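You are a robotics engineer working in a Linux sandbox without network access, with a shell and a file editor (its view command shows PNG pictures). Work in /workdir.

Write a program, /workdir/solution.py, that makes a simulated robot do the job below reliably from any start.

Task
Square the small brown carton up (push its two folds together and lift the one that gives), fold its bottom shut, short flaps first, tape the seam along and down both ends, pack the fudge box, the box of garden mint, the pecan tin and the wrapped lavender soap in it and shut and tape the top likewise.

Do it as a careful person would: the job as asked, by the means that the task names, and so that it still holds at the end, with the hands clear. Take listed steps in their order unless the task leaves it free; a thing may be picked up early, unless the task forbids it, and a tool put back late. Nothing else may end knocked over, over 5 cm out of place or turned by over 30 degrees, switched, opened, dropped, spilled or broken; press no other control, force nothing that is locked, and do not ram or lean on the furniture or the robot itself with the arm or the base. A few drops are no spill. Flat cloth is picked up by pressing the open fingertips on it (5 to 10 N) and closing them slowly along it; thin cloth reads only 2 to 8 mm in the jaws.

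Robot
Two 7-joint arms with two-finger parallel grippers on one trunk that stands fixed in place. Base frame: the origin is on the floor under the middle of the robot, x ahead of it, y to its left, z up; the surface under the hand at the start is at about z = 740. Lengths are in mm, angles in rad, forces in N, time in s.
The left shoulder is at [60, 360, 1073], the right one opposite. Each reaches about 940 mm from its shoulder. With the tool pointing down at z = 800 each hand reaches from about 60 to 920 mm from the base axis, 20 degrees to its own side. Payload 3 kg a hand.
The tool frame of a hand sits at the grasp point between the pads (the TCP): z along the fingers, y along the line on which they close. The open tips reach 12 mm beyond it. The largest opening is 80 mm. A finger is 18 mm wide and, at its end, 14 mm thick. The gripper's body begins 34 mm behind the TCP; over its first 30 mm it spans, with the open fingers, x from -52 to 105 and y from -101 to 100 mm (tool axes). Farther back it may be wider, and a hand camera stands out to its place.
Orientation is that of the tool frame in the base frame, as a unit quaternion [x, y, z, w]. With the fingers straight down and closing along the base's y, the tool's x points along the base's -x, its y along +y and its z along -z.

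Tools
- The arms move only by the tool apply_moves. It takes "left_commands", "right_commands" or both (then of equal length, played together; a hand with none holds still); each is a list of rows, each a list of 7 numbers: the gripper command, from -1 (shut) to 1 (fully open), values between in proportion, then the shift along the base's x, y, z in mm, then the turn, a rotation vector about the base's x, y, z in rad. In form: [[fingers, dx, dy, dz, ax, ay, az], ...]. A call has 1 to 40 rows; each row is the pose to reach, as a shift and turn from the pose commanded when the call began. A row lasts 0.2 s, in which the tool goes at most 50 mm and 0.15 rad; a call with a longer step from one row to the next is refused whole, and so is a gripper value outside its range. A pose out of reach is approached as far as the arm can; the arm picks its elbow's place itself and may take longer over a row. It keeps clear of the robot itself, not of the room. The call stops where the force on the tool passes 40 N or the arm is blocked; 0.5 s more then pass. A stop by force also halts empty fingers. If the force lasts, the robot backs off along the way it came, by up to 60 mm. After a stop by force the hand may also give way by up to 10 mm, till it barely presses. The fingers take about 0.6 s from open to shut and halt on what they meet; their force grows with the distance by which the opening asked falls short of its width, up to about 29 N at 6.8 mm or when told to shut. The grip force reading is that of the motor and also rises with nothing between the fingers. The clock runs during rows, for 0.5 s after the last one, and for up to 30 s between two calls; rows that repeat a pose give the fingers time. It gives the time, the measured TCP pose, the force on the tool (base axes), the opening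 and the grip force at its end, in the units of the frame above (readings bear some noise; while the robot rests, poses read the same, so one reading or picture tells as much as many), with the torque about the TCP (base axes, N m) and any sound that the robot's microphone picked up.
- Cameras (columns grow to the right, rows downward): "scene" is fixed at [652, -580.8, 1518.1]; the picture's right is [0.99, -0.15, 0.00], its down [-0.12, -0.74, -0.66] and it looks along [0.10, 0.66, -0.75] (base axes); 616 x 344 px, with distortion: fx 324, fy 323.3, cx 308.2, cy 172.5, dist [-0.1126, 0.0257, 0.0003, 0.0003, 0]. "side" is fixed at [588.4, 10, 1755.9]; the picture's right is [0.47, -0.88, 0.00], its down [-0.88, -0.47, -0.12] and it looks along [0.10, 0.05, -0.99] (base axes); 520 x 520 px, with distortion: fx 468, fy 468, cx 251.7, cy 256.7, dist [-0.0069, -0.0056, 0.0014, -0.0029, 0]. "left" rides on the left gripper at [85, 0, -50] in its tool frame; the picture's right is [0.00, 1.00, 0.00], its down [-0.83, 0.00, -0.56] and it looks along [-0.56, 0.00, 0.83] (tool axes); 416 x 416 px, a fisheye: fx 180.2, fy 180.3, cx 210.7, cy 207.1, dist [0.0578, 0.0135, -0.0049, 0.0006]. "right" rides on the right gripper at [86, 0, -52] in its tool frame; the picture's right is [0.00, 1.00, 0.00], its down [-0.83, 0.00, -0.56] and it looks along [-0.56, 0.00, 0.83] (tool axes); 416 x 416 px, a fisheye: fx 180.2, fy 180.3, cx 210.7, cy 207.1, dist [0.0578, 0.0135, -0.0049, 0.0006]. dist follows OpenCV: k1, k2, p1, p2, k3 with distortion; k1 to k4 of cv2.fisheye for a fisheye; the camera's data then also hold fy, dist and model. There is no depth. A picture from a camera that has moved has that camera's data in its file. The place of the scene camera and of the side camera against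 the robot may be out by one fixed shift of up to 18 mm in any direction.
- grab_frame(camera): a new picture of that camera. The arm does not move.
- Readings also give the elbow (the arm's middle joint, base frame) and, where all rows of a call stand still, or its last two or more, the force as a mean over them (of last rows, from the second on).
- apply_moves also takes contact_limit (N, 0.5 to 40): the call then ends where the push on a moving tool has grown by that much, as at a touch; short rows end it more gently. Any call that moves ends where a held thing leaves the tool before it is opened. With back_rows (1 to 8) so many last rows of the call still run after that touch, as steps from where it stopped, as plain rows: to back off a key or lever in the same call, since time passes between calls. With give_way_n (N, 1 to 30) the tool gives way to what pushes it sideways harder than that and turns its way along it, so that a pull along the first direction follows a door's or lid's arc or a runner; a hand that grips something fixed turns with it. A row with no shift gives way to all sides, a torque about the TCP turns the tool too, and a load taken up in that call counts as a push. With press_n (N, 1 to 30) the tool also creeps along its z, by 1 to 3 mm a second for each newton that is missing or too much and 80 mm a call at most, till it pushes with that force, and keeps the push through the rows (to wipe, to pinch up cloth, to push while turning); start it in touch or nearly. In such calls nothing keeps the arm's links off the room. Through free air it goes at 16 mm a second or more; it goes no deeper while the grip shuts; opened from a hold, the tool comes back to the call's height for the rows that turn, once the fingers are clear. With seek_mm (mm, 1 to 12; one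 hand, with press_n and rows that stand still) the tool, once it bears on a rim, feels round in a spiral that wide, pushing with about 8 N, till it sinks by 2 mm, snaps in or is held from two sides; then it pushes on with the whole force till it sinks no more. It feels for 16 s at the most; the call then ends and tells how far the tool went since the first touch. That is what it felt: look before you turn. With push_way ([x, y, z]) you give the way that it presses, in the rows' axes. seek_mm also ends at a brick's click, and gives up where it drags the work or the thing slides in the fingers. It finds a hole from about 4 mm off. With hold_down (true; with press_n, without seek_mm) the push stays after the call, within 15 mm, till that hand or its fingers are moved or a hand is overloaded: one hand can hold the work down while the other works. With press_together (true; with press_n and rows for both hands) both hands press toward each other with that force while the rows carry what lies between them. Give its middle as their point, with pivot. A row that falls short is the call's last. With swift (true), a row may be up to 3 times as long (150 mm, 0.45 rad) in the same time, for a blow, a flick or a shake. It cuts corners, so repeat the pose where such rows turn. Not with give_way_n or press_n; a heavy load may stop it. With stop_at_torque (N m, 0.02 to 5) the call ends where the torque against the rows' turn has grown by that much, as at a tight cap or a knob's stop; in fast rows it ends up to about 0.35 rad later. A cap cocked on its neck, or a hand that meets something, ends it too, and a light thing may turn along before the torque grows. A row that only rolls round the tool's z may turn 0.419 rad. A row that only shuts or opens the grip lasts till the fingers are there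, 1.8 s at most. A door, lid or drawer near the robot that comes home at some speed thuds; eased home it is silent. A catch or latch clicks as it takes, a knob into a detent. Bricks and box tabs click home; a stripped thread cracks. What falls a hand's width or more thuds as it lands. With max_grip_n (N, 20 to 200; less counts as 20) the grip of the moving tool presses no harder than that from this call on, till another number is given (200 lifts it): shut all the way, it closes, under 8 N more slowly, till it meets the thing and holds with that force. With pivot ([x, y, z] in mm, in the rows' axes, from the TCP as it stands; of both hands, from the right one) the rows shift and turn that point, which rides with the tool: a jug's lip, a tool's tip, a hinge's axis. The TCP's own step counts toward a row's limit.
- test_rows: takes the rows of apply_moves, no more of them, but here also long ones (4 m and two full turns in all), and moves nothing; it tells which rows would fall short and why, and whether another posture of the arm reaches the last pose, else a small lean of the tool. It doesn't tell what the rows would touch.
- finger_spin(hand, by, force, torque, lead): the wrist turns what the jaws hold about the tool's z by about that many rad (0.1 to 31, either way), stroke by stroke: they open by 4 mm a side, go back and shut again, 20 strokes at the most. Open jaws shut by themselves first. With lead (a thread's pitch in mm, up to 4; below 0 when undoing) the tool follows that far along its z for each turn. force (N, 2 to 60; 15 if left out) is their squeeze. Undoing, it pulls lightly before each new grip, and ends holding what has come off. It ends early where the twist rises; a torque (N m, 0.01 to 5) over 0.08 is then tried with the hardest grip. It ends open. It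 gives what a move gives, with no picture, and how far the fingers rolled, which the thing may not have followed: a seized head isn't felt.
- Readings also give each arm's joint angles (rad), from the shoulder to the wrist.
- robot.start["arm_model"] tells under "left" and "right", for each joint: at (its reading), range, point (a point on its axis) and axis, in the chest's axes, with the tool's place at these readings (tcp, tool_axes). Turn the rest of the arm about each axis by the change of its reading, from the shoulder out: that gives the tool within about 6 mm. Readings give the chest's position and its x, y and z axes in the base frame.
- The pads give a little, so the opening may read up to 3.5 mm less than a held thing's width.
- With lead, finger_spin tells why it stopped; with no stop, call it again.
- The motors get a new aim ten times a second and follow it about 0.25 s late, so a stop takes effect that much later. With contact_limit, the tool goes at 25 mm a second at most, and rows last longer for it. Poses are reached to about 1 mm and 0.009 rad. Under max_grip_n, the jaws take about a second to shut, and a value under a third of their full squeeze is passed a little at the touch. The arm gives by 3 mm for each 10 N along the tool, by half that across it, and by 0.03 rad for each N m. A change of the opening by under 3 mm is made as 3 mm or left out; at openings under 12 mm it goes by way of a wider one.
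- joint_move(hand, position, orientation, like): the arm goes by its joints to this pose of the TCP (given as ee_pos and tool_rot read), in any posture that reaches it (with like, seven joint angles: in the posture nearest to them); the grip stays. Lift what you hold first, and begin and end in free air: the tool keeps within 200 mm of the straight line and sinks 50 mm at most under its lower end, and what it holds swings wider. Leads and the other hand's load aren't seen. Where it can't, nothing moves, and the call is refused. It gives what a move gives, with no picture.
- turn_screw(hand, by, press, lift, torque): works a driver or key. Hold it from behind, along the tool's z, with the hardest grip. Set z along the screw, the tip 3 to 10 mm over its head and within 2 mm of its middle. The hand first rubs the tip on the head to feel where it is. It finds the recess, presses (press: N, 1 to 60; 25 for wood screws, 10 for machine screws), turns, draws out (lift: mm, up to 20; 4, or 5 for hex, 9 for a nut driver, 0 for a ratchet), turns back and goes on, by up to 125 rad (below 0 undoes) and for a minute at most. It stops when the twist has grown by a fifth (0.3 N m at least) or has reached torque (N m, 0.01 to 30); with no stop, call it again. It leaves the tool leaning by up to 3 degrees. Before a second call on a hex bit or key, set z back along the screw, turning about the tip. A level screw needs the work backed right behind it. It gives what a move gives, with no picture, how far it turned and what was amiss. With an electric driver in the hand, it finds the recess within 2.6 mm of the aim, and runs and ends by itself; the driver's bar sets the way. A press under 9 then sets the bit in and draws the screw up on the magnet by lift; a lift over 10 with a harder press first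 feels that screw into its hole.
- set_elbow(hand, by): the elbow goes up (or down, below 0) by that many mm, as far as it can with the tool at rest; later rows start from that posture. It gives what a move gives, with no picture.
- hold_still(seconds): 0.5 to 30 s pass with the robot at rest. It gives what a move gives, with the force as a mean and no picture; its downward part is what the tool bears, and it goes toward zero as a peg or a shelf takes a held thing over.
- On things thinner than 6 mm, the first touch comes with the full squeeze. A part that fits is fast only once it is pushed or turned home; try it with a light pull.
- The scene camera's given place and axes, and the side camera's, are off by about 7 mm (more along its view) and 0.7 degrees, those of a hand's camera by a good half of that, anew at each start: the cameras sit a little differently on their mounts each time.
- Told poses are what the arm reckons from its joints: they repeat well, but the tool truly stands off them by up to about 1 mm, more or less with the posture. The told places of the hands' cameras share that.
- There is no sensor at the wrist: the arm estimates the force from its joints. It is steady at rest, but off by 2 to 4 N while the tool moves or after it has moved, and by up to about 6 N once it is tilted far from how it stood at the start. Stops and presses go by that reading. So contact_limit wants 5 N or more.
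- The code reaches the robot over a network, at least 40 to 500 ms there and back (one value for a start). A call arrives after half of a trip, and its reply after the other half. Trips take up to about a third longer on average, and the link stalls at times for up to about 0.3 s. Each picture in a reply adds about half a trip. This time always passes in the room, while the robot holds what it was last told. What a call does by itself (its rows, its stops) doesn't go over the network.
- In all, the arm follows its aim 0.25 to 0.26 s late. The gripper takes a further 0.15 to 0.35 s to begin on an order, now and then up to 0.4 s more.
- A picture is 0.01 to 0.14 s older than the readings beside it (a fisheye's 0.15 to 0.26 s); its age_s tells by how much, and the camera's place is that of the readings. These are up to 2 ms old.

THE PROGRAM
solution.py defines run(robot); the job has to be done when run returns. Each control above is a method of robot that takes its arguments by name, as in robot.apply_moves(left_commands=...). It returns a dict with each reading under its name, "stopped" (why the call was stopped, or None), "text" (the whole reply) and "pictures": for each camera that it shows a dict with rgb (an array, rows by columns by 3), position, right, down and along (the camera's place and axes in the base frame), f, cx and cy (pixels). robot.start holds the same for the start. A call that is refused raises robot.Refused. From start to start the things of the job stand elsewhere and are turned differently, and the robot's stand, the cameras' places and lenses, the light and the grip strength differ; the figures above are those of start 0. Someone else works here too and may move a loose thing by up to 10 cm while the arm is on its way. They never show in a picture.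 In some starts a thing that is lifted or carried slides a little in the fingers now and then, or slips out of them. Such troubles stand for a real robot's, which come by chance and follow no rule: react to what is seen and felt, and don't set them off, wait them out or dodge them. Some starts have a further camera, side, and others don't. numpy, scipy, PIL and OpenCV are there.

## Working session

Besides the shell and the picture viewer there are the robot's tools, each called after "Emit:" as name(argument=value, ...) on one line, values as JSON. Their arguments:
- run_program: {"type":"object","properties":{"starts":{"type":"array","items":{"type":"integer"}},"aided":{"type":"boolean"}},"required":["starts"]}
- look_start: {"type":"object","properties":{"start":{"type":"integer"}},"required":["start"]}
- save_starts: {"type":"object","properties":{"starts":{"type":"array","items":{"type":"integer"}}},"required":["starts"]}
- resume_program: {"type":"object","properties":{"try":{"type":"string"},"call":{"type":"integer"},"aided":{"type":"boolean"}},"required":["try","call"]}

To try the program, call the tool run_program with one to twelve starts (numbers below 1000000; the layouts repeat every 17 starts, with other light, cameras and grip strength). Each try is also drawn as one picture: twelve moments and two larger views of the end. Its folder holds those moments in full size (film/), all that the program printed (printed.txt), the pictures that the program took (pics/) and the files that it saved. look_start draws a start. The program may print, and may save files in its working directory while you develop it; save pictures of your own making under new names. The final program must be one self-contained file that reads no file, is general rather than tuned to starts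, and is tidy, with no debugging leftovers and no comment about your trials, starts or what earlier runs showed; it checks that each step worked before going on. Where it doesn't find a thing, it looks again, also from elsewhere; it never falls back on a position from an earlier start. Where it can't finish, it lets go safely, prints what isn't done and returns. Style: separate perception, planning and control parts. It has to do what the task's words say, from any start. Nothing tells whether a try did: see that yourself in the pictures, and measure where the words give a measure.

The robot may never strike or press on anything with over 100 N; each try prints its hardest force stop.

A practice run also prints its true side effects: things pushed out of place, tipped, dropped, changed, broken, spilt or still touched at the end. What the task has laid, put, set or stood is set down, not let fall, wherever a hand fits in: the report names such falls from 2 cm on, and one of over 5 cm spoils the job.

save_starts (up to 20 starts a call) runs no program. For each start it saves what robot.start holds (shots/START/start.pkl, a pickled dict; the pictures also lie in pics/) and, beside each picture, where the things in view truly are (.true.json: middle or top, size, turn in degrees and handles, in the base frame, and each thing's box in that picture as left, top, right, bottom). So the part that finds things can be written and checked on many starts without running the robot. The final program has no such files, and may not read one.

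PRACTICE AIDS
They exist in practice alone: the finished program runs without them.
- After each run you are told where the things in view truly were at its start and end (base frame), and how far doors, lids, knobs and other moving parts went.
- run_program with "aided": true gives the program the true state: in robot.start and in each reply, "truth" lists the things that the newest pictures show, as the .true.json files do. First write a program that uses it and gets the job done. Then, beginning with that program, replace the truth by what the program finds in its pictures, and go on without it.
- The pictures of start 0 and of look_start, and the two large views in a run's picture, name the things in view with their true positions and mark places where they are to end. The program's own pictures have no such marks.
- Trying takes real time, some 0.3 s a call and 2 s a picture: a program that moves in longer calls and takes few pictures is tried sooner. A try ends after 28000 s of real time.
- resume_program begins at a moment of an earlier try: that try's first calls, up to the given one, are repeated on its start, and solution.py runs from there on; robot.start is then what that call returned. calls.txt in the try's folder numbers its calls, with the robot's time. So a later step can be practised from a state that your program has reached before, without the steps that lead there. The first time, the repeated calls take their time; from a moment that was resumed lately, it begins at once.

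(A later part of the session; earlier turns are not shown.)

Emit:
run_program(starts=[0,1,2,3,4,5,6,7,8], aided=true)

```text
start 0: the program crashed; ended at 2 s after 3 calls; force stops 0; side effects: none; picture: runs/064_start0/film.png
truly, at the start (base frame, mm): fudge box middle [739.0, 313.0, 760.0], turned 180.0 degrees; small brown carton inside top [691.0, -50.0, 818.0], turned -93.0 degrees; box of garden mint middle [738.0, 213.0, 764.0], turned 180.0 degrees; pecan tin middle [642.0, 313.0, 763.0], turned 180.0 degrees; wrapped lavender soap middle [641.0, 218.0, 757.0], turned 180.0 degrees; small brown carton back bottom flap middle [640.0, -197.0, 751.0], turned to 0.0 degrees (shut 90.0, open 0.0); small brown carton back wall middle [729.0, -202.0, 751.0], turned to 178.0 degrees (shut 90.0, open 0.0); small brown carton right wall middle [728.0, -232.0, 744.0], turned to 2.0 degrees (shut 90.0, open 0.0); small brown carton front bottom flap middle [647.0, -48.0, 742.0], turned to 0.0 degrees (shut 90.0, open 0.0); small brown carton back top flap middle [818.0, -206.0, 751.0], turned to 0.0 degrees (shut 90.0, open 0.0); small brown carton left bottom flap middle [652.0, -18.0, 748.0], turned to 0.0 degrees (shut 90.0, open 0.0); lid middle [750.0, 610.0, 1010.0], turned 90.0 degrees; small brown carton left wall middle [737.0, -22.0, 748.0], turned to 2.0 degrees (shut 90.0, open 0.0); wooden gift tray middle [693.0, 263.0, 745.0], turned 180.0 degrees; blue tape gun middle [783.0, -437.0, 769.0], turned -3.0 degrees; small brown carton front top flap middle [824.0, -56.0, 742.0], turned to 0.0 degrees (shut 90.0, open 0.0)
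truly, at the end (base frame, mm): fudge box middle [739.0, 313.0, 760.0], turned 180.0 degrees; small brown carton inside top [691.0, -50.0, 818.0], turned -93.0 degrees; box of garden mint middle [738.0, 213.0, 764.0], turned 180.0 degrees; pecan tin middle [642.0, 313.0, 763.0], turned 180.0 degrees; wrapped lavender soap middle [641.0, 218.0, 757.0], turned 180.0 degrees; small brown carton back bottom flap middle [640.0, -197.0, 751.0], turned to 0.0 degrees (shut 90.0, open 0.0); wooden gift tray middle [693.0, 263.0, 745.0], turned 180.0 degrees; small brown carton back wall middle [729.0, -202.0, 751.0], turned to 178.0 degrees (shut 90.0, open 0.0); small brown carton right wall middle [728.0, -232.0, 744.0], turned to 2.0 degrees (shut 90.0, open 0.0)
truly, parts that move: small brown carton back bottom flap turns from 90 (shut) to 0 (open) degrees: 0 at the start, 0 to 0 on the way, 0 at the end; small brown carton back wall turns from 90 (shut) to 0 (open) degrees: 178 at the start, 178 to 178 on the way, 178 at the end; small brown carton right wall turns from 90 (shut) to 0 (open) degrees: 2 at the start, 2 to 2 on the way, 2 at the end; small brown carton front bottom flap turns from 90 (shut) to 0 (open) degrees: 0 at the start, 0 to 0 on the way, 0 at the end; small brown carton back top flap turns from 90 (shut) to 0 (open) degrees: 0 at the start, 0 to 0 on the way, 0 at the end; small brown carton left bottom flap turns from 90 (shut) to 0 (open) degrees: 0 at the start, 0 to 0 on the way, 0 at the end; small brown carton left wall turns from 90 (shut) to 0 (open) degrees: 2 at the start, 2 to 2 on the way, 2 at the end; small brown carton front top flap turns from 90 (shut) to 0 (open) degrees: 0 at the start, 0 to 0 on the way, 0 at the end
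Traceback (most recent call last):
  File "solution.py", line 245, in run
    c=vec(*T['small brown carton back wall']['centre'])+vec(*T['small brown carton left wall']['centre'])*5/7; c=c*7/12
                                                             ~^^^^^^^^^^^^^^^^^^^^^^^^^^^^^^^^
KeyError: 'small brown carton left wall'

start 1: the program crashed; ended at 2 s after 3 calls; force stops 0; side effects: none; picture: runs/064_start1/film.png
truly, at the start (base frame, mm): small brown carton middle [771.0, -168.0, 742.0], turned -99.0 degrees; fudge box middle [731.0, 179.0, 760.0], turned -87.0 degrees; small brown carton inside top [727.0, -161.0, 818.0], turned -99.0 degrees; box of garden mint middle [831.0, 184.0, 764.0], turned -87.0 degrees; pecan tin middle [736.0, 82.0, 763.0], turned -87.0 degrees; wrapped lavender soap middle [831.0, 87.0, 757.0], turned -87.0 degrees; small brown carton back bottom flap middle [660.0, -302.0, 751.0], turned to 0.0 degrees (shut 90.0, open 0.0); small brown carton front bottom flap middle [683.0, -154.0, 742.0], turned to 0.0 degrees (shut 90.0, open 0.0); small brown carton left bottom flap middle [692.0, -125.0, 748.0], turned to 0.0 degrees (shut 90.0, open 0.0); wooden gift tray middle [783.0, 137.0, 745.0], turned -87.0 degrees; small brown carton back wall middle [748.0, -316.0, 751.0], turned to 178.0 degrees (shut 90.0, open 0.0); small brown carton left wall middle [776.0, -138.0, 748.0], turned to 2.0 degrees (shut 90.0, open 0.0); lid middle [750.0, 510.0, 1010.0], turned 90.0 degrees; water bottle middle [750.0, 510.0, 906.0], turned 90.0 degrees; small brown carton back top flap middle [835.0, -330.0, 751.0], turned to 0.0 degrees (shut 90.0, open 0.0); small brown carton front top flap middle [859.0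, -182.0, 742.0], turned to 0.0 degrees (shut 90.0, open 0.0)
truly, at the end (base frame, mm): small brown carton middle [771.0, -168.0, 742.0], turned -99.0 degrees; fudge box middle [731.0, 179.0, 760.0], turned -87.0 degrees; small brown carton inside top [727.0, -161.0, 818.0], turned -99.0 degrees; box of garden mint middle [831.0, 184.0, 764.0], turned -87.0 degrees; pecan tin middle [736.0, 82.0, 763.0], turned -87.0 degrees; wrapped lavender soap middle [831.0, 87.0, 757.0], turned -87.0 degrees; lid middle [750.0, 510.0, 1010.0], turned 90.0 degrees; small brown carton back bottom flap middle [660.0, -302.0, 751.0], turned to 0.0 degrees (shut 90.0, open 0.0); small brown carton back wall middle [748.0, -316.0, 751.0], turned to 178.0 degrees (shut 90.0, open 0.0)
truly, parts that move: small brown carton back bottom flap turns from 90 (shut) to 0 (open) degrees: 0 at the start, 0 to 0 on the way, 0 at the end; small brown carton front bottom flap turns from 90 (shut) to 0 (open) degrees: 0 at the start, 0 to 0 on the way, 0 at the end; small brown carton left bottom flap turns from 90 (shut) to 0 (open) degrees: 0 at the start, 0 to 0 on the way, 0 at the end; small brown carton back wall turns from 90 (shut) to 0 (open) degrees: 178 at the start, 178 to 178 on the way, 178 at the end; small brown carton left wall turns from 90 (shut) to 0 (open) degrees: 2 at the start, 2 to 2 on the way, 2 at the end; small brown carton back top flap turns from 90 (shut) to 0 (open) degrees: 0 at the start, 0 to 0 on the way, 0 at the end; small brown carton front top flap turns from 90 (shut) to 0 (open) degrees: 0 at the start, 0 to 0 on the way, 0 at the end
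Traceback (most recent call last):
  File "solution.py", line 245, in run
    c=vec(*T['small brown carton back wall']['centre'])+vec(*T['small brown carton left wall']['centre'])*5/7; c=c*7/12
                                                             ~^^^^^^^^^^^^^^^^^^^^^^^^^^^^^^^^
KeyError: 'small brown carton left wall'

start 2: the program crashed; ended at 2 s after 3 calls; force stops 0; side effects: none; picture: runs/064_start2/film.png
truly, at the start (base frame, mm): small brown carton middle [640.0, -72.0, 742.0], turned -86.0 degrees; fudge box middle [624.0, 131.0, 760.0], turned 70.0 degrees; small brown carton inside top [595.0, -75.0, 818.0], turned -86.0 degrees; box of garden mint middle [530.0, 165.0, 764.0], turned 70.0 degrees; pecan tin middle [657.0, 222.0, 763.0], turned 70.0 degrees; wrapped lavender soap middle [567.0, 254.0, 757.0], turned 70.0 degrees; wooden gift tray middle [592.0, 190.0, 745.0], turned 70.0 degrees; small brown carton back bottom flap middle [561.0, -227.0, 751.0], turned to 0.0 degrees (shut 90.0, open 0.0); small brown carton back wall middle [650.0, -221.0, 751.0], turned to 178.0 degrees (shut 90.0, open 0.0); small brown carton right bottom flap middle [567.0, -257.0, 744.0], turned to -0.0 degrees (shut 90.0, open 0.0); small brown carton right wall middle [652.0, -252.0, 744.0], turned to 2.0 degrees (shut 90.0, open 0.0); small brown carton front bottom flap middle [551.0, -78.0, 742.0], turned to 0.0 degrees (shut 90.0, open 0.0); lid middle [650.0, 560.0, 1010.0], turned 90.0 degrees; small brown carton left bottom flap middle [553.0, -47.0, 748.0], turned to 0.0 degrees (shut 90.0, open 0.0); small brown carton left wall middle [638.0, -42.0, 748.0], turned to 2.0 degrees (shut 90.0, open 0.0); small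 brown carton back top flap middle [738.0, -215.0, 751.0], turned to 0.0 degrees (shut 90.0, open 0.0)
truly, at the end (base frame, mm): fudge box middle [624.0, 131.0, 760.0], turned 70.0 degrees; small brown carton inside top [595.0, -75.0, 818.0], turned -86.0 degrees; box of garden mint middle [530.0, 165.0, 764.0], turned 70.0 degrees; pecan tin middle [657.0, 222.0, 763.0], turned 70.0 degrees; wrapped lavender soap middle [567.0, 254.0, 757.0], turned 70.0 degrees; lid middle [650.0, 560.0, 1010.0], turned 90.0 degrees; small brown carton back wall middle [650.0, -221.0, 751.0], turned to 178.0 degrees (shut 90.0, open 0.0); wooden gift tray middle [592.0, 190.0, 745.0], turned 70.0 degrees; small brown carton back bottom flap middle [561.0, -227.0, 751.0], turned to 0.0 degrees (shut 90.0, open 0.0); small brown carton right wall middle [652.0, -252.0, 744.0], turned to 2.0 degrees (shut 90.0, open 0.0); small brown carton right bottom flap middle [567.0, -257.0, 744.0], turned to -0.0 degrees (shut 90.0, open 0.0); small brown carton back top flap middle [738.0, -215.0, 751.0], turned to 0.0 degrees (shut 90.0, open 0.0); small brown carton right top flap middle [736.0, -246.0, 744.0], turned to -0.0 degrees (shut 90.0, open 0.0); blue tape gun middle [671.0, -483.0, 769.0], turned 10.0 degrees
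truly, parts that move: small brown carton back bottom flap turns from 90 (shut) to 0 (open) degrees: 0 at the start, 0 to 0 on the way, 0 at the end; small brown carton back wall turns from 90 (shut) to 0 (open) degrees: 178 at the start, 178 to 178 on the way, 178 at the end; small brown carton right bottom flap turns from 90 (shut) to 0 (open) degrees: -0 at the start, -0 to -0 on the way, -0 at the end; small brown carton right wall turns from 90 (shut) to 0 (open) degrees: 2 at the start, 2 to 2 on the way, 2 at the end; small brown carton front bottom flap turns from 90 (shut) to 0 (open) degrees: 0 at the start, 0 to 0 on the way, 0 at the end; small brown carton left bottom flap turns from 90 (shut) to 0 (open) degrees: 0 at the start, 0 to 0 on the way, 0 at the end; small brown carton left wall turns from 90 (shut) to 0 (open) degrees: 2 at the start, 2 to 2 on the way, 2 at the end; small brown carton back top flap turns from 90 (shut) to 0 (open) degrees: 0 at the start, 0 to 0 on the way, 0 at the end
Traceback (most recent call last):
  File "solution.py", line 245, in run
    c=vec(*T['small brown carton back wall']['centre'])+vec(*T['small brown carton left wall']['centre'])*5/7; c=c*7/12
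                                                             ~^^^^^^^^^^^^^^^^^^^^^^^^^^^^^^^^
KeyError: 'small brown carton left wall'

start 3: the program crashed; ended at 2 s after 3 calls; force stops 0; side effects: none; picture: runs/064_start3/film.png
truly, at the start (base frame, mm): small brown carton middle [635.0, -11.0, 742.0], turned -65.0 degrees; fudge box middle [609.0, 297.0, 760.0], turned -78.0 degrees; small brown carton inside top [595.0, -30.0, 818.0], turned -65.0 degrees; box of garden mint middle [706.0, 318.0, 764.0], turned -78.0 degrees; pecan tin middle [629.0, 202.0, 763.0], turned -78.0 degrees; wrapped lavender soap middle [722.0, 222.0, 757.0], turned -78.0 degrees; wooden gift tray middle [667.0, 263.0, 745.0], turned -78.0 degrees; small brown carton back bottom flap middle [619.0, -184.0, 751.0], turned to 0.0 degrees (shut 90.0, open 0.0); small brown carton front bottom flap middle [555.0, -49.0, 742.0], turned to 0.0 degrees (shut 90.0, open 0.0); small brown carton back wall middle [699.0, -146.0, 751.0], turned to 178.0 degrees (shut 90.0, open 0.0); small brown carton left bottom flap middle [545.0, -20.0, 748.0], turned to 0.0 degrees (shut 90.0, open 0.0); lid middle [700.0, 610.0, 1010.0], turned 90.0 degrees; small brown carton left wall middle [622.0, 16.0, 748.0], turned to 2.0 degrees (shut 90.0, open 0.0); water bottle middle [700.0, 610.0, 906.0], turned 90.0 degrees; small brown carton back top flap middle [780.0, -108.0, 751.0], turned to 0.0 degrees (shut 90.0, open 0.0); small brown carton front top flap middle [715.0, 27.0, 742.0], turned to 0.0 degrees (shut 90.0, open 0.0)
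truly, at the end (base frame, mm): small brown carton middle [635.0, -11.0, 742.0], turned -65.0 degrees; fudge box middle [609.0, 297.0, 760.0], turned -78.0 degrees; small brown carton inside top [595.0, -30.0, 818.0], turned -65.0 degrees; box of garden mint middle [706.0, 318.0, 764.0], turned -78.0 degrees; pecan tin middle [629.0, 202.0, 763.0], turned -78.0 degrees; wrapped lavender soap middle [722.0, 222.0, 757.0], turned -78.0 degrees; blue tape gun middle [706.0, -380.0, 769.0], turned 8.0 degrees; small brown carton back bottom flap middle [619.0, -184.0, 751.0], turned to 0.0 degrees (shut 90.0, open 0.0); wooden gift tray middle [667.0, 263.0, 745.0], turned -78.0 degrees; small brown carton left top flap middle [699.0, 53.0, 748.0], turned to 0.0 degrees (shut 90.0, open 0.0); small brown carton left wall middle [622.0, 16.0, 748.0], turned to 2.0 degrees (shut 90.0, open 0.0)
truly, parts that move: small brown carton back bottom flap turns from 90 (shut) to 0 (open) degrees: 0 at the start, 0 to 0 on the way, 0 at the end; small brown carton front bottom flap turns from 90 (shut) to 0 (open) degrees: 0 at the start, 0 to 0 on the way, 0 at the end; small brown carton back wall turns from 90 (shut) to 0 (open) degrees: 178 at the start, 178 to 178 on the way, 178 at the end; small brown carton left bottom flap turns from 90 (shut) to 0 (open) degrees: 0 at the start, 0 to 0 on the way, 0 at the end; small brown carton left wall turns from 90 (shut) to 0 (open) degrees: 2 at the start, 2 to 2 on the way, 2 at the end; small brown carton back top flap turns from 90 (shut) to 0 (open) degrees: 0 at the start, 0 to 0 on the way, 0 at the end; small brown carton front top flap turns from 90 (shut) to 0 (open) degrees: 0 at the start, 0 to 0 on the way, 0 at the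 end; small brown carton left top flap turns from 90 (shut) to 0 (open) degrees: 0 at the start, 0 to 0 on the way, 0 at the end
Traceback (most recent call last):
  File "solution.py", line 245, in run
    c=vec(*T['small brown carton back wall']['centre'])+vec(*T['small brown carton left wall']['centre'])*5/7; c=c*7/12
           ~^^^^^^^^^^^^^^^^^^^^^^^^^^^^^^^^
KeyError: 'small brown carton back wall'

start 4: the program crashed; ended at 2 s after 3 calls; force stops 0; side effects: none; picture: runs/064_start4/film.png
truly, at the start (base frame, mm): small brown carton middle [592.0, -70.0, 742.0], turned -62.0 degrees; fudge box middle [626.0, 228.0, 760.0], turned -81.0 degrees; small brown carton inside top [553.0, -91.0, 818.0], turned -62.0 degrees; box of garden mint middle [724.0, 244.0, 764.0], turned -81.0 degrees; pecan tin middle [641.0, 133.0, 763.0], turned -81.0 degrees; wrapped lavender soap middle [735.0, 148.0, 757.0], turned -81.0 degrees; small brown carton back bottom flap middle [585.0, -244.0, 751.0], turned to 0.0 degrees (shut 90.0, open 0.0); small brown carton back wall middle [663.0, -202.0, 751.0], turned to 178.0 degrees (shut 90.0, open 0.0); lid middle [650.0, 560.0, 1010.0], turned 90.0 degrees; small brown carton back top flap middle [741.0, -160.0, 751.0], turned to 0.0 degrees (shut 90.0, open 0.0); wooden gift tray middle [682.0, 192.0, 745.0], turned -81.0 degrees; small brown carton front bottom flap middle [514.0, -112.0, 742.0], turned to 0.0 degrees (shut 90.0, open 0.0); small brown carton left bottom flap middle [503.0, -83.0, 748.0], turned to 0.0 degrees (shut 90.0, open 0.0); small brown carton left wall middle [578.0, -43.0, 748.0], turned to 2.0 degrees (shut 90.0, open 0.0); small brown carton front top flap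 middle [671.0, -28.0, 742.0], turned to 0.0 degrees (shut 90.0, open 0.0); small brown carton left top flap middle [653.0, -3.0, 748.0], turned to 0.0 degrees (shut 90.0, open 0.0)
truly, at the end (base frame, mm): fudge box middle [626.0, 228.0, 760.0], turned -81.0 degrees; small brown carton inside top [553.0, -91.0, 818.0], turned -62.0 degrees; box of garden mint middle [724.0, 244.0, 764.0], turned -81.0 degrees; pecan tin middle [641.0, 133.0, 763.0], turned -81.0 degrees; wrapped lavender soap middle [735.0, 148.0, 757.0], turned -81.0 degrees; lid middle [650.0, 560.0, 1010.0], turned 90.0 degrees; small brown carton back bottom flap middle [585.0, -244.0, 751.0], turned to 0.0 degrees (shut 90.0, open 0.0); wooden gift tray middle [682.0, 192.0, 745.0], turned -81.0 degrees; small brown carton back wall middle [663.0, -202.0, 751.0], turned to 178.0 degrees (shut 90.0, open 0.0)
truly, parts that move: small brown carton back bottom flap turns from 90 (shut) to 0 (open) degrees: 0 at the start, 0 to 0 on the way, 0 at the end; small brown carton back wall turns from 90 (shut) to 0 (open) degrees: 178 at the start, 178 to 178 on the way, 178 at the end; small brown carton back top flap turns from 90 (shut) to 0 (open) degrees: 0 at the start, 0 to 0 on the way, 0 at the end; small brown carton front bottom flap turns from 90 (shut) to 0 (open) degrees: 0 at the start, 0 to 0 on the way, 0 at the end; small brown carton left bottom flap turns from 90 (shut) to 0 (open) degrees: 0 at the start, 0 to 0 on the way, 0 at the end; small brown carton left wall turns from 90 (shut) to 0 (open) degrees: 2 at the start, 2 to 2 on the way, 2 at the end; small brown carton front top flap turns from 90 (shut) to 0 (open) degrees: 0 at the start, 0 to 0 on the way, 0 at the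 end; small brown carton left top flap turns from 90 (shut) to 0 (open) degrees: 0 at the start, 0 to 0 on the way, 0 at the end
Traceback (most recent call last):
  File "solution.py", line 245, in run
    c=vec(*T['small brown carton back wall']['centre'])+vec(*T['small brown carton left wall']['centre'])*5/7; c=c*7/12
                                                             ~^^^^^^^^^^^^^^^^^^^^^^^^^^^^^^^^
KeyError: 'small brown carton left wall'

start 5: the program crashed; ended at 2 s after 3 calls; force stops 0; side effects: none; picture: runs/064_start5/film.png
truly, at the start (base frame, mm): small brown carton middle [612.0, -3.0, 742.0], turned -59.0 degrees; fudge box middle [712.0, 317.0, 760.0], turned 138.0 degrees; small brown carton inside top [573.0, -26.0, 818.0], turned -59.0 degrees; box of garden mint middle [644.0, 243.0, 764.0], turned 138.0 degrees; pecan tin middle [640.0, 382.0, 763.0], turned 138.0 degrees; wrapped lavender soap middle [576.0, 312.0, 757.0], turned 138.0 degrees; lid middle [650.0, 660.0, 1010.0], turned 90.0 degrees; small brown carton back bottom flap middle [612.0, -177.0, 751.0], turned to 0.0 degrees (shut 90.0, open 0.0); small brown carton front bottom flap middle [535.0, -48.0, 742.0], turned to 0.0 degrees (shut 90.0, open 0.0); small brown carton left bottom flap middle [523.0, -20.0, 748.0], turned to 0.0 degrees (shut 90.0, open 0.0); small brown carton right bottom flap middle [631.0, -201.0, 744.0], turned to -0.0 degrees (shut 90.0, open 0.0); small brown carton back wall middle [688.0, -131.0, 751.0], turned to 178.0 degrees (shut 90.0, open 0.0); small brown carton left wall middle [596.0, 23.0, 748.0], turned to 2.0 degrees (shut 90.0, open 0.0); wooden gift tray middle [645.0, 310.0, 745.0],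 turned 138.0 degrees; water bottle middle [650.0, 660.0, 906.0], turned 90.0 degrees; small brown carton back top flap middle [765.0, -86.0, 751.0], turned to 0.0 degrees (shut 90.0, open 0.0)
truly, at the end (base frame, mm): fudge box middle [712.0, 317.0, 760.0], turned 138.0 degrees; small brown carton inside top [573.0, -26.0, 818.0], turned -59.0 degrees; box of garden mint middle [644.0, 243.0, 764.0], turned 138.0 degrees; pecan tin middle [640.0, 382.0, 763.0], turned 138.0 degrees; wrapped lavender soap middle [576.0, 312.0, 757.0], turned 138.0 degrees; blue tape gun middle [694.0, -333.0, 769.0], turned 6.0 degrees; small brown carton back bottom flap middle [612.0, -177.0, 751.0], turned to 0.0 degrees (shut 90.0, open 0.0); small brown carton right bottom flap middle [631.0, -201.0, 744.0], turned to -0.0 degrees (shut 90.0, open 0.0); small brown carton left top flap middle [669.0, 67.0, 748.0], turned to 0.0 degrees (shut 90.0, open 0.0); small brown carton left wall middle [596.0, 23.0, 748.0], turned to 2.0 degrees (shut 90.0, open 0.0)
truly, parts that move: small brown carton back bottom flap turns from 90 (shut) to 0 (open) degrees: 0 at the start, 0 to 0 on the way, 0 at the end; small brown carton front bottom flap turns from 90 (shut) to 0 (open) degrees: 0 at the start, 0 to 0 on the way, 0 at the end; small brown carton left bottom flap turns from 90 (shut) to 0 (open) degrees: 0 at the start, 0 to 0 on the way, 0 at the end; small brown carton right bottom flap turns from 90 (shut) to 0 (open) degrees: -0 at the start, -0 to -0 on the way, -0 at the end; small brown carton back wall turns from 90 (shut) to 0 (open) degrees: 178 at the start, 178 to 178 on the way, 178 at the end; small brown carton left wall turns from 90 (shut) to 0 (open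) degrees: 2 at the start, 2 to 2 on the way, 2 at the end; small brown carton back top flap turns from 90 (shut) to 0 (open) degrees: 0 at the start, 0 to 0 on the way, 0 at the end; small brown carton left top flap turns from 90 (shut) to 0 (open) degrees: 0 at the start, 0 to 0 on the way, 0 at the end
Traceback (most recent call last):
  File "solution.py", line 245, in run
    c=vec(*T['small brown carton back wall']['centre'])+vec(*T['small brown carton left wall']['centre'])*5/7; c=c*7/12
           ~^^^^^^^^^^^^^^^^^^^^^^^^^^^^^^^^
KeyError: 'small brown carton back wall'

start 6: the program crashed; ended at 2 s after 3 calls; force stops 0; side effects: none; picture: runs/064_start6/film.png
truly, at the start (base frame, mm): small brown carton middle [620.0, -41.0, 742.0], turned -105.0 degrees; fudge box middle [546.0, 305.0, 760.0], turned -97.0 degrees; small brown carton inside top [577.0, -29.0, 818.0], turned -105.0 degrees; box of garden mint middle [645.0, 292.0, 764.0], turned -97.0 degrees; pecan tin middle [534.0, 209.0, 763.0], turned -97.0 degrees; wrapped lavender soap middle [628.0, 197.0, 757.0], turned -97.0 degrees; wooden gift tray middle [590.0, 254.0, 745.0], turned -97.0 degrees; small brown carton back top flap middle [666.0, -209.0, 751.0], turned to 0.0 degrees (shut 90.0, open 0.0); lid middle [650.0, 610.0, 1010.0], turned 90.0 degrees; small brown carton back wall middle [581.0, -186.0, 751.0], turned to 178.0 degrees (shut 90.0, open 0.0); water bottle middle [650.0, 610.0, 906.0], turned 90.0 degrees; small brown carton back bottom flap middle [495.0, -162.0, 751.0], turned to 0.0 degrees (shut 90.0, open 0.0); blue tape gun middle [651.0, -460.0, 769.0], turned 19.0 degrees; small brown carton front top flap middle [706.0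, -65.0, 742.0], turned to 0.0 degrees (shut 90.0, open 0.0); small brown carton left top flap middle [710.0, -35.0, 748.0], turned to 0.0 degrees (shut 90.0, open 0.0); small brown carton left wall middle [628.0, -12.0, 748.0], turned to 2.0 degrees (shut 90.0, open 0.0)
truly, at the end (base frame, mm): small brown carton middle [620.0, -41.0, 742.0], turned -105.0 degrees; fudge box middle [546.0, 305.0, 760.0], turned -97.0 degrees; small brown carton inside top [577.0, -29.0, 818.0], turned -105.0 degrees; box of garden mint middle [645.0, 292.0, 764.0], turned -97.0 degrees; pecan tin middle [534.0, 209.0, 763.0], turned -97.0 degrees; wrapped lavender soap middle [628.0, 197.0, 757.0], turned -97.0 degrees; small brown carton back top flap middle [666.0, -209.0, 751.0], turned to 0.0 degrees (shut 90.0, open 0.0); blue tape gun middle [651.0, -460.0, 769.0], turned 19.0 degrees; small brown carton back wall middle [581.0, -186.0, 751.0], turned to 178.0 degrees (shut 90.0, open 0.0); wooden gift tray middle [590.0, 254.0, 745.0], turned -97.0 degrees
truly, parts that move: small brown carton back top flap turns from 90 (shut) to 0 (open) degrees: 0 at the start, 0 to 0 on the way, 0 at the end; small brown carton back wall turns from 90 (shut) to 0 (open) degrees: 178 at the start, 178 to 178 on the way, 178 at the end; small brown carton back bottom flap turns from 90 (shut) to 0 (open) degrees: 0 at the start, 0 to 0 on the way, 0 at the end; small brown carton front top flap turns from 90 (shut) to 0 (open) degrees: 0 at the start, 0 to 0 on the way, 0 at the end; small brown carton left top flap turns from 90 (shut) to 0 (open) degrees: 0 at the start, 0 to 0 on the way, 0 at the end; small brown carton left wall turns from 90 (shut) to 0 (open) degrees: 2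 at the start, 2 to 2 on the way, 2 at the end
Traceback (most recent call last):
  File "solution.py", line 245, in run
    c=vec(*T['small brown carton back wall']['centre'])+vec(*T['small brown carton left wall']['centre'])*5/7; c=c*7/12
                                                             ~^^^^^^^^^^^^^^^^^^^^^^^^^^^^^^^^
KeyError: 'small brown carton left wall'

start 7: the program crashed; ended at 3 s after 3 calls; force stops 0; side effects: none; picture: runs/064_start7/film.png
truly, at the start (base frame, mm): small brown carton middle [591.0, -99.0, 742.0], turned -65.0 degrees; fudge box middle [601.0, 230.0, 760.0], turned -68.0 degrees; small brown carton inside top [550.0, -118.0, 818.0], turned -65.0 degrees; box of garden mint middle [694.0, 267.0, 764.0], turned -68.0 degrees; pecan tin middle [638.0, 140.0, 763.0], turned -68.0 degrees; wrapped lavender soap middle [726.0, 176.0, 757.0], turned -68.0 degrees; small brown carton back wall middle [654.0, -235.0, 751.0], turned to 178.0 degrees (shut 90.0, open 0.0); small brown carton back bottom flap middle [573.0, -272.0, 751.0], turned to 0.0 degrees (shut 90.0, open 0.0); wooden gift tray middle [665.0, 207.0, 745.0], turned -68.0 degrees; small brown carton right wall middle [666.0, -263.0, 744.0], turned to 2.0 degrees (shut 90.0, open 0.0); small brown carton right bottom flap middle [589.0, -298.0, 744.0], turned to -0.0 degrees (shut 90.0, open 0.0); small brown carton back top flap middle [734.0, -198.0, 751.0], turned to 0.0 degrees (shut 90.0, open 0.0); small brown carton front bottom flap middle [510.0, -136.0, 742.0], turned to 0.0 degrees (shut 90.0, open 0.0); small brown carton left wall middle [578.0, -72.0, 748.0], turned to 2.0 degrees (shut 90.0, open 0.0); small brown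 carton left bottom flap middle [501.0, -107.0, 748.0], turned to 0.0 degrees (shut 90.0, open 0.0); small brown carton front top flap middle [672.0, -62.0, 742.0], turned to 0.0 degrees (shut 90.0, open 0.0)
truly, at the end (base frame, mm): small brown carton middle [591.0, -99.0, 742.0], turned -65.0 degrees; fudge box middle [601.0, 230.0, 760.0], turned -68.0 degrees; small brown carton inside top [550.0, -118.0, 818.0], turned -65.0 degrees; box of garden mint middle [694.0, 267.0, 764.0], turned -68.0 degrees; pecan tin middle [638.0, 140.0, 763.0], turned -68.0 degrees; wrapped lavender soap middle [726.0, 176.0, 757.0], turned -68.0 degrees; lid middle [650.0, 560.0, 1010.0], turned 90.0 degrees; small brown carton back bottom flap middle [573.0, -272.0, 751.0], turned to 0.0 degrees (shut 90.0, open 0.0); small brown carton back wall middle [654.0, -235.0, 751.0], turned to 178.0 degrees (shut 90.0, open 0.0); small brown carton right bottom flap middle [589.0, -298.0, 744.0], turned to -0.0 degrees (shut 90.0, open 0.0); small brown carton right wall middle [666.0, -263.0, 744.0], turned to 2.0 degrees (shut 90.0, open 0.0); wooden gift tray middle [665.0, 207.0, 745.0], turned -68.0 degrees; blue tape gun middle [640.0, -494.0, 769.0], turned 7.0 degrees; small brown carton back top flap middle [734.0, -198.0, 751.0], turned to 0.0 degrees (shut 90.0, open 0.0)
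truly, parts that move: small brown carton back wall turns from 90 (shut) to 0 (open) degrees: 178 at the start, 178 to 178 on the way, 178 at the end; small brown carton back bottom flap turns from 90 (shut) to 0 (open) degrees: 0 at the start, 0 to 0 on the way, 0 at the end; small brown carton right wall turns from 90 (shut) to 0 (open) degrees: 2 at the start, 2 to 2 on the way, 2 at the end; small brown carton right bottom flap turns from 90 (shut) to 0 (open) degrees: -0 at the start, -0 to -0 on the way, -0 at the end; small brown carton back top flap turns from 90 (shut) to 0 (open) degrees: 0 at the start, 0 to 0 on the way, 0 at the end; small brown carton front bottom flap turns from 90 (shut) to 0 (open) degrees: 0 at the start, 0 to 0 on the way, 0 at the end; small brown carton left wall turns from 90 (shut) to 0 (open) degrees: 2 at the start, 2 to 2 on the way, 2 at the end; small brown carton left bottom flap turns from 90 (shut) to 0 (open) degrees: 0 at the start, 0 to 0 on the way, 0 at the end
Traceback (most recent call last):
  File "solution.py", line 245, in run
    c=vec(*T['small brown carton back wall']['centre'])+vec(*T['small brown carton left wall']['centre'])*5/7; c=c*7/12
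                                                             ~^^^^^^^^^^^^^^^^^^^^^^^^^^^^^^^^
KeyError: 'small brown carton left wall'

start 8: the program crashed; ended at 2 s after 3 calls; force stops 0; side effects: none; picture: runs/064_start8/film.png
truly, at the start (base frame, mm): small brown carton middle [624.0, -102.0, 742.0], turned -88.0 degrees; fudge box middle [643.0, 136.0, 760.0], turned 53.0 degrees; small brown carton inside top [579.0, -103.0, 818.0], turned -88.0 degrees; box of garden mint middle [564.0, 197.0, 764.0], turned 53.0 degrees; pecan tin middle [702.0, 213.0, 763.0], turned 53.0 degrees; wrapped lavender soap middle [626.0, 271.0, 757.0], turned 53.0 degrees; small brown carton front bottom flap middle [535.0, -104.0, 742.0], turned to 0.0 degrees (shut 90.0, open 0.0); small brown carton left bottom flap middle [538.0, -74.0, 748.0], turned to 0.0 degrees (shut 90.0, open 0.0); small brown carton back bottom flap middle [539.0, -254.0, 751.0], turned to 0.0 degrees (shut 90.0, open 0.0); wooden gift tray middle [631.0, 202.0, 745.0], turned 53.0 degrees; small brown carton left wall middle [623.0, -71.0, 748.0], turned to 2.0 degrees (shut 90.0, open 0.0); small brown carton back wall middle [628.0, -251.0, 751.0], turned to 178.0 degrees (shut 90.0, open 0.0); small brown carton right bottom flap middle [543.0, -284.0, 744.0], turned to -0.0 degrees (shut 90.0, open 0.0); small brown carton right wall middle [628.0, -282.0, 744.0], turned to 2.0 degrees (shut 90.0, open 0.0); small brown carton left top flap middle [708.0, -69.0, 748.0], turned to 0.0 degrees (shut 90.0, open 0.0); small brown carton front top flap middle [712.0, -99.0, 742.0], turned to 0.0 degrees (shut 90.0, open 0.0)
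truly, at the end (base frame, mm): fudge box middle [643.0, 136.0, 760.0], turned 53.0 degrees; small brown carton inside top [579.0, -103.0, 818.0], turned -88.0 degrees; box of garden mint middle [564.0, 197.0, 764.0], turned 53.0 degrees; pecan tin middle [702.0, 213.0, 763.0], turned 53.0 degrees; wrapped lavender soap middle [626.0, 271.0, 757.0], turned 53.0 degrees; lid middle [650.0, 560.0, 1010.0], turned 90.0 degrees; small brown carton back wall middle [628.0, -251.0, 751.0], turned to 178.0 degrees (shut 90.0, open 0.0); small brown carton right wall middle [628.0, -282.0, 744.0], turned to 2.0 degrees (shut 90.0, open 0.0); wooden gift tray middle [631.0, 202.0, 745.0], turned 53.0 degrees; small brown carton back bottom flap middle [539.0, -254.0, 751.0], turned to 0.0 degrees (shut 90.0, open 0.0); small brown carton right bottom flap middle [543.0, -284.0, 744.0], turned to -0.0 degrees (shut 90.0, open 0.0); small brown carton back top flap middle [716.0, -249.0, 751.0], turned to 0.0 degrees (shut 90.0, open 0.0); small brown carton right top flap middle [713.0, -279.0, 744.0], turned to -0.0 degrees (shut 90.0, open 0.0); blue tape gun middle [665.0, -482.0, 769.0], turned -3.0 degrees
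truly, parts that move: small brown carton front bottom flap turns from 90 (shut) to 0 (open) degrees: 0 at the start, 0 to 0 on the way, 0 at the end; small brown carton left bottom flap turns from 90 (shut) to 0 (open) degrees: 0 at the start, 0 to 0 on the way, 0 at the end; small brown carton back bottom flap turns from 90 (shut) to 0 (open) degrees: 0 at the start, 0 to 0 on the way, 0 at the end; small brown carton left wall turns from 90 (shut) to 0 (open) degrees: 2 at the start, 2 to 2 on the way, 2 at the end; small brown carton back wall turns from 90 (shut) to 0 (open) degrees: 178 at the start, 178 to 178 on the way, 178 at the end; small brown carton right bottom flap turns from 90 (shut) to 0 (open) degrees: -0 at the start, -0 to -0 on the way, -0 at the end; small brown carton right wall turns from 90 (shut) to 0 (open) degrees: 2 at the start, 2 to 2 on the way, 2 at the end; small brown carton left top flap turns from 90 (shut) to 0 (open) degrees: 0 at the start, 0 to 0 on the way, 0 at the end
Traceback (most recent call last):
  File "solution.py", line 245, in run
    c=vec(*T['small brown carton back wall']['centre'])+vec(*T['small brown carton left wall']['centre'])*5/7; c=c*7/12
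                                                             ~^^^^^^^^^^^^^^^^^^^^^^^^^^^^^^^^
KeyError: 'small brown carton left wall'
```

```bash
cd /workdir; ls runs/064_start0 runs/064_start0/pics
```

```text
runs/064_start0:
calls.txt
film
film.png
pics
printed.txt
solution.py

runs/064_start0/pics:
000_left.json
000_left.png
000_right.json
000_right.png
000_scene.json
000_scene.png
000_side.json
000_side.png
002_left.json
002_left.png
003_right.json
003_right.png
```

```bash
cd /workdir; ls; ls dev src; cat src/a_base.py; cat src/e_control.py
```

```text
dev
pics
runs
shots
solution.py
src
start0
v
dev:
br.py
cam.py
e1.py
e10.py
e11.py
e12.py
e13.py
e14.py
e15.py
e2.py
e3.py
e4.py
e5.py
e6.py
e7.py
e8.py
e9.py
ik.py
lay.py
lib0.py
mont.py
survey.py
t.py
up.py

src:
a_base.py
e_control.py
"""Makes up a flat carton, tapes its bottom, packs four things in it and tapes its top.

The parts, in order: geometry, the model of the carton, perception, planning, control, the job.
Lengths are in mm and angles in degrees, in the base frame unless a comment says otherwise.
"""
import math
from dataclasses import dataclass, field, replace
from typing import NamedTuple

import cv2
import numpy as np
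from scipy.optimize import least_squares
from scipy.spatial.transform import Rotation

HANDS = ('left', 'right')
SIDE = {'left': 1, 'right': -1}
TABLE = 740.0


class Trouble(Exception):
    """A step did not come out as it should."""


# ======================================================================================
# Geometry
# ======================================================================================

def vec(*values):
    return np.array(values, float)


X, Y, Z = np.eye(3)


def unit(v):
    return v / np.linalg.norm(v)


def sin(angle):
    return math.sin(math.radians(angle))


def cos(angle):
    return math.cos(math.radians(angle))


def wrap(angle, period=360.0):
    return (angle + period / 2) % period - period / 2


def level(heading):
    """The level unit vector with this heading."""
    return vec(cos(heading), sin(heading), 0)


def heading_of(v):
    return math.degrees(math.atan2(v[1], v[0]))


def about(axis, angle):
    return Rotation.from_rotvec(unit(axis) * math.radians(angle)).as_matrix()


def at_height(p, z):
    return vec(p[0], p[1], z)


def tool_axes(fingers, closing):
    """The tool's rotation from the way its fingers point and the line on which they close."""
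    z = unit(fingers)
    y = unit(closing - z * (closing @ z))
    return np.column_stack([np.cross(y, z), y, z])


def downward(camera_way, lean=0.0):
    """A hand that points down, camera toward camera_way, wrist leaning to the camera's side."""
    fingers = -Z * cos(lean) - camera_way * sin(lean)
    return tool_axes(fingers, np.cross(camera_way, Z))


DOWN = downward(-X)


class Pose(NamedTuple):
    """Where a hand is: its TCP, its rotation and the opening of its jaws."""
    p: np.ndarray
    R: np.ndarray
    grip: float

    def shifted(self, by):
        return self._replace(p=self.p + by)

    def at_height(self, z):
        return self._replace(p=at_height(self.p, z))

    def opened(self, grip):
        return self._replace(grip=grip)


# ======================================================================================
# Control
# ======================================================================================

MID_TWIST = {'left': -78.0, 'right': 62.0}
READY_JOINTS = (0.0, 0.2, 0.0, 1.8, 0.0, 1.1, 0.0)


def swing_and_twist(hand, R):
    """A rotation as its swing from straight down and its twist within the wrist's range."""
    axis = np.cross(-Z, R[:, 2])
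    size = np.linalg.norm(axis)
    swing = axis / size * math.atan2(size, -R[2, 2]) if size > 1e-9 else axis
    rest = Rotation.from_rotvec(-swing).as_matrix() @ R @ DOWN.T
    twist = wrap(heading_of(rest[:, 0]) - MID_TWIST[hand]) + MID_TWIST[hand]
    return vec(swing[0], swing[1], twist)


def turning(hand, start, end):
    """The rotation at a share of the way between two, never through the wrist's stop."""
    if min(start[2, 2], end[2, 2]) > -0.5:
        whole = Rotation.from_matrix(end @ start.T).as_rotvec()
        return lambda share: Rotation.from_rotvec(whole * share).as_matrix() @ start
    a, b = swing_and_twist(hand, start), swing_and_twist(hand, end)

    def rotation(share):
        x, y, twist = a + (b - a) * share
        return Rotation.from_rotvec((x, y, 0)).as_matrix() @ about(Z, twist) @ DOWN
    return rotation


def angle_between(A, B):
    return Rotation.from_matrix(B @ A.T).magnitude()


class Arms:
    """Moves the hands through poses and keeps the newest readings."""

    def __init__(self, robot):
        self.robot = robot
        self.reading = robot.start
        self.heard = []
        self.aim = {hand: self.measured(hand) for hand in HANDS}

    def measured(self, hand):
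        R = Rotation.from_quat(self.reading[hand + '_tool_rot']).as_matrix()
        return Pose(vec(*self.reading[hand + '_ee_pos']), R, self.width(hand))

    def width(self, hand):
        return self.reading[hand + '_gripper_width']

    def force(self, hand):
        return vec(*self.reading[hand + '_ft_force'])

    def move(self, left=None, right=None, step=47.0, turn=0.135, may_stop=False, **options):
        """Takes the hands through a pose or a list of poses each; says if they got there."""
        ways = {hand: [way] if isinstance(way, Pose) else list(way)
                for hand, way in zip(HANDS, (left, right)) if way is not None}
        rows = self._rows(ways, step, turn)
        self.heard = []
        for first in range(0, max(map(len, rows.values())), 40):
            fault = self._play({hand: rows[hand][first:first + 40] for hand in rows}, options)
            if fault and may_stop:
                return False
            if fault:
                raise Trouble(fault)
        return True

    def move_one(self, hand, way, **options):
        return self.move(**{hand: way}, **options)

    def move_pairs(self, pairs, **options):
        return self.move([pair[0] for pair in pairs], [pair[1] for pair in pairs], **options)

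    def set_grip(self, hand, grip, **options):
        self.move_one(hand, self.aim[hand].opened(grip), **options)

    def wait(self, seconds):
        self.reading = self.robot.hold_still(seconds=seconds)

    def unwind(self, hand):
        """Puts the arm back in its usual posture, with the hand where it is."""
        joints = self.reading[hand + '_joint angles']
        if abs(joints[2]) < 0.5:
            return
        aim = self.aim[hand]
        try:
            self.reading = self.robot.joint_move(
                hand=hand, position=aim.p.tolist(), like=list(READY_JOINTS),
                orientation=Rotation.from_matrix(aim.R).as_quat().tolist())
        except self.robot.Refused:
            pass

    def picture(self, hand):
        return self.robot.grab_frame(camera=hand)['pictures'][hand]

    def _rows(self, ways, step, turn):
        rows = {hand: [] for hand in ways}
        last = {hand: self.aim[hand] for hand in ways}
        for k in range(max(map(len, ways.values()))):
            goal = {hand: way[min(k, len(way) - 1)] for hand, way in ways.items()}
            turns = {hand: turning(hand, last[hand].R, goal[hand].R) for hand in ways}
            count = 1
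            for hand in ways:
                samples = [turns[hand](i / 6) for i in range(7)]
                rate = 6 * max(map(angle_between, samples, samples[1:]))
                length = np.linalg.norm(goal[hand].p - last[hand].p)
                count = max(count, math.ceil(length / step), math.ceil(rate / turn))
            for hand in ways:
                a, b = last[hand], goal[hand]
                rows[hand] += [Pose(a.p + (b.p - a.p) * i / count, turns[hand](i / count), b.grip)
                               for i in range(1, count + 1)]
            last = goal
        return rows

    def _play(self, rows, options):
        """One call of the robot; gives what went wrong in it, if anything did."""
        commands = {}
        for hand, poses in rows.items():
            aim = self.aim[hand]
            commands[hand + '_commands'] = [
                [float(np.clip(pose.grip / 40 - 1, -1, 1)), *(pose.p - aim.p).tolist(),
                 *Rotation.from_matrix(pose.R @ aim.R.T).as_rotvec().tolist()] for pose in poses]
        self.reading = self.robot.apply_moves(**commands, **options)
        text = self.reading['text']
        for line in text.splitlines():
            if 'heard:' in line:
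                self.heard += line.split('heard:')[1].replace(',', ' ').split()
        fault = self.reading['stopped']
        for hand, poses in rows.items():
            self.aim[hand] = poses[-1]
            miss = np.linalg.norm(self.measured(hand).p - poses[-1].p)
            if not fault and 'out of reach' in text and miss > 6:
                fault = f'the {hand} hand could not reach its place'
        if fault or 'press_n' in options:
            for hand in rows:
                self.aim[hand] = self.measured(hand).opened(self.aim[hand].grip)
        return fault
```

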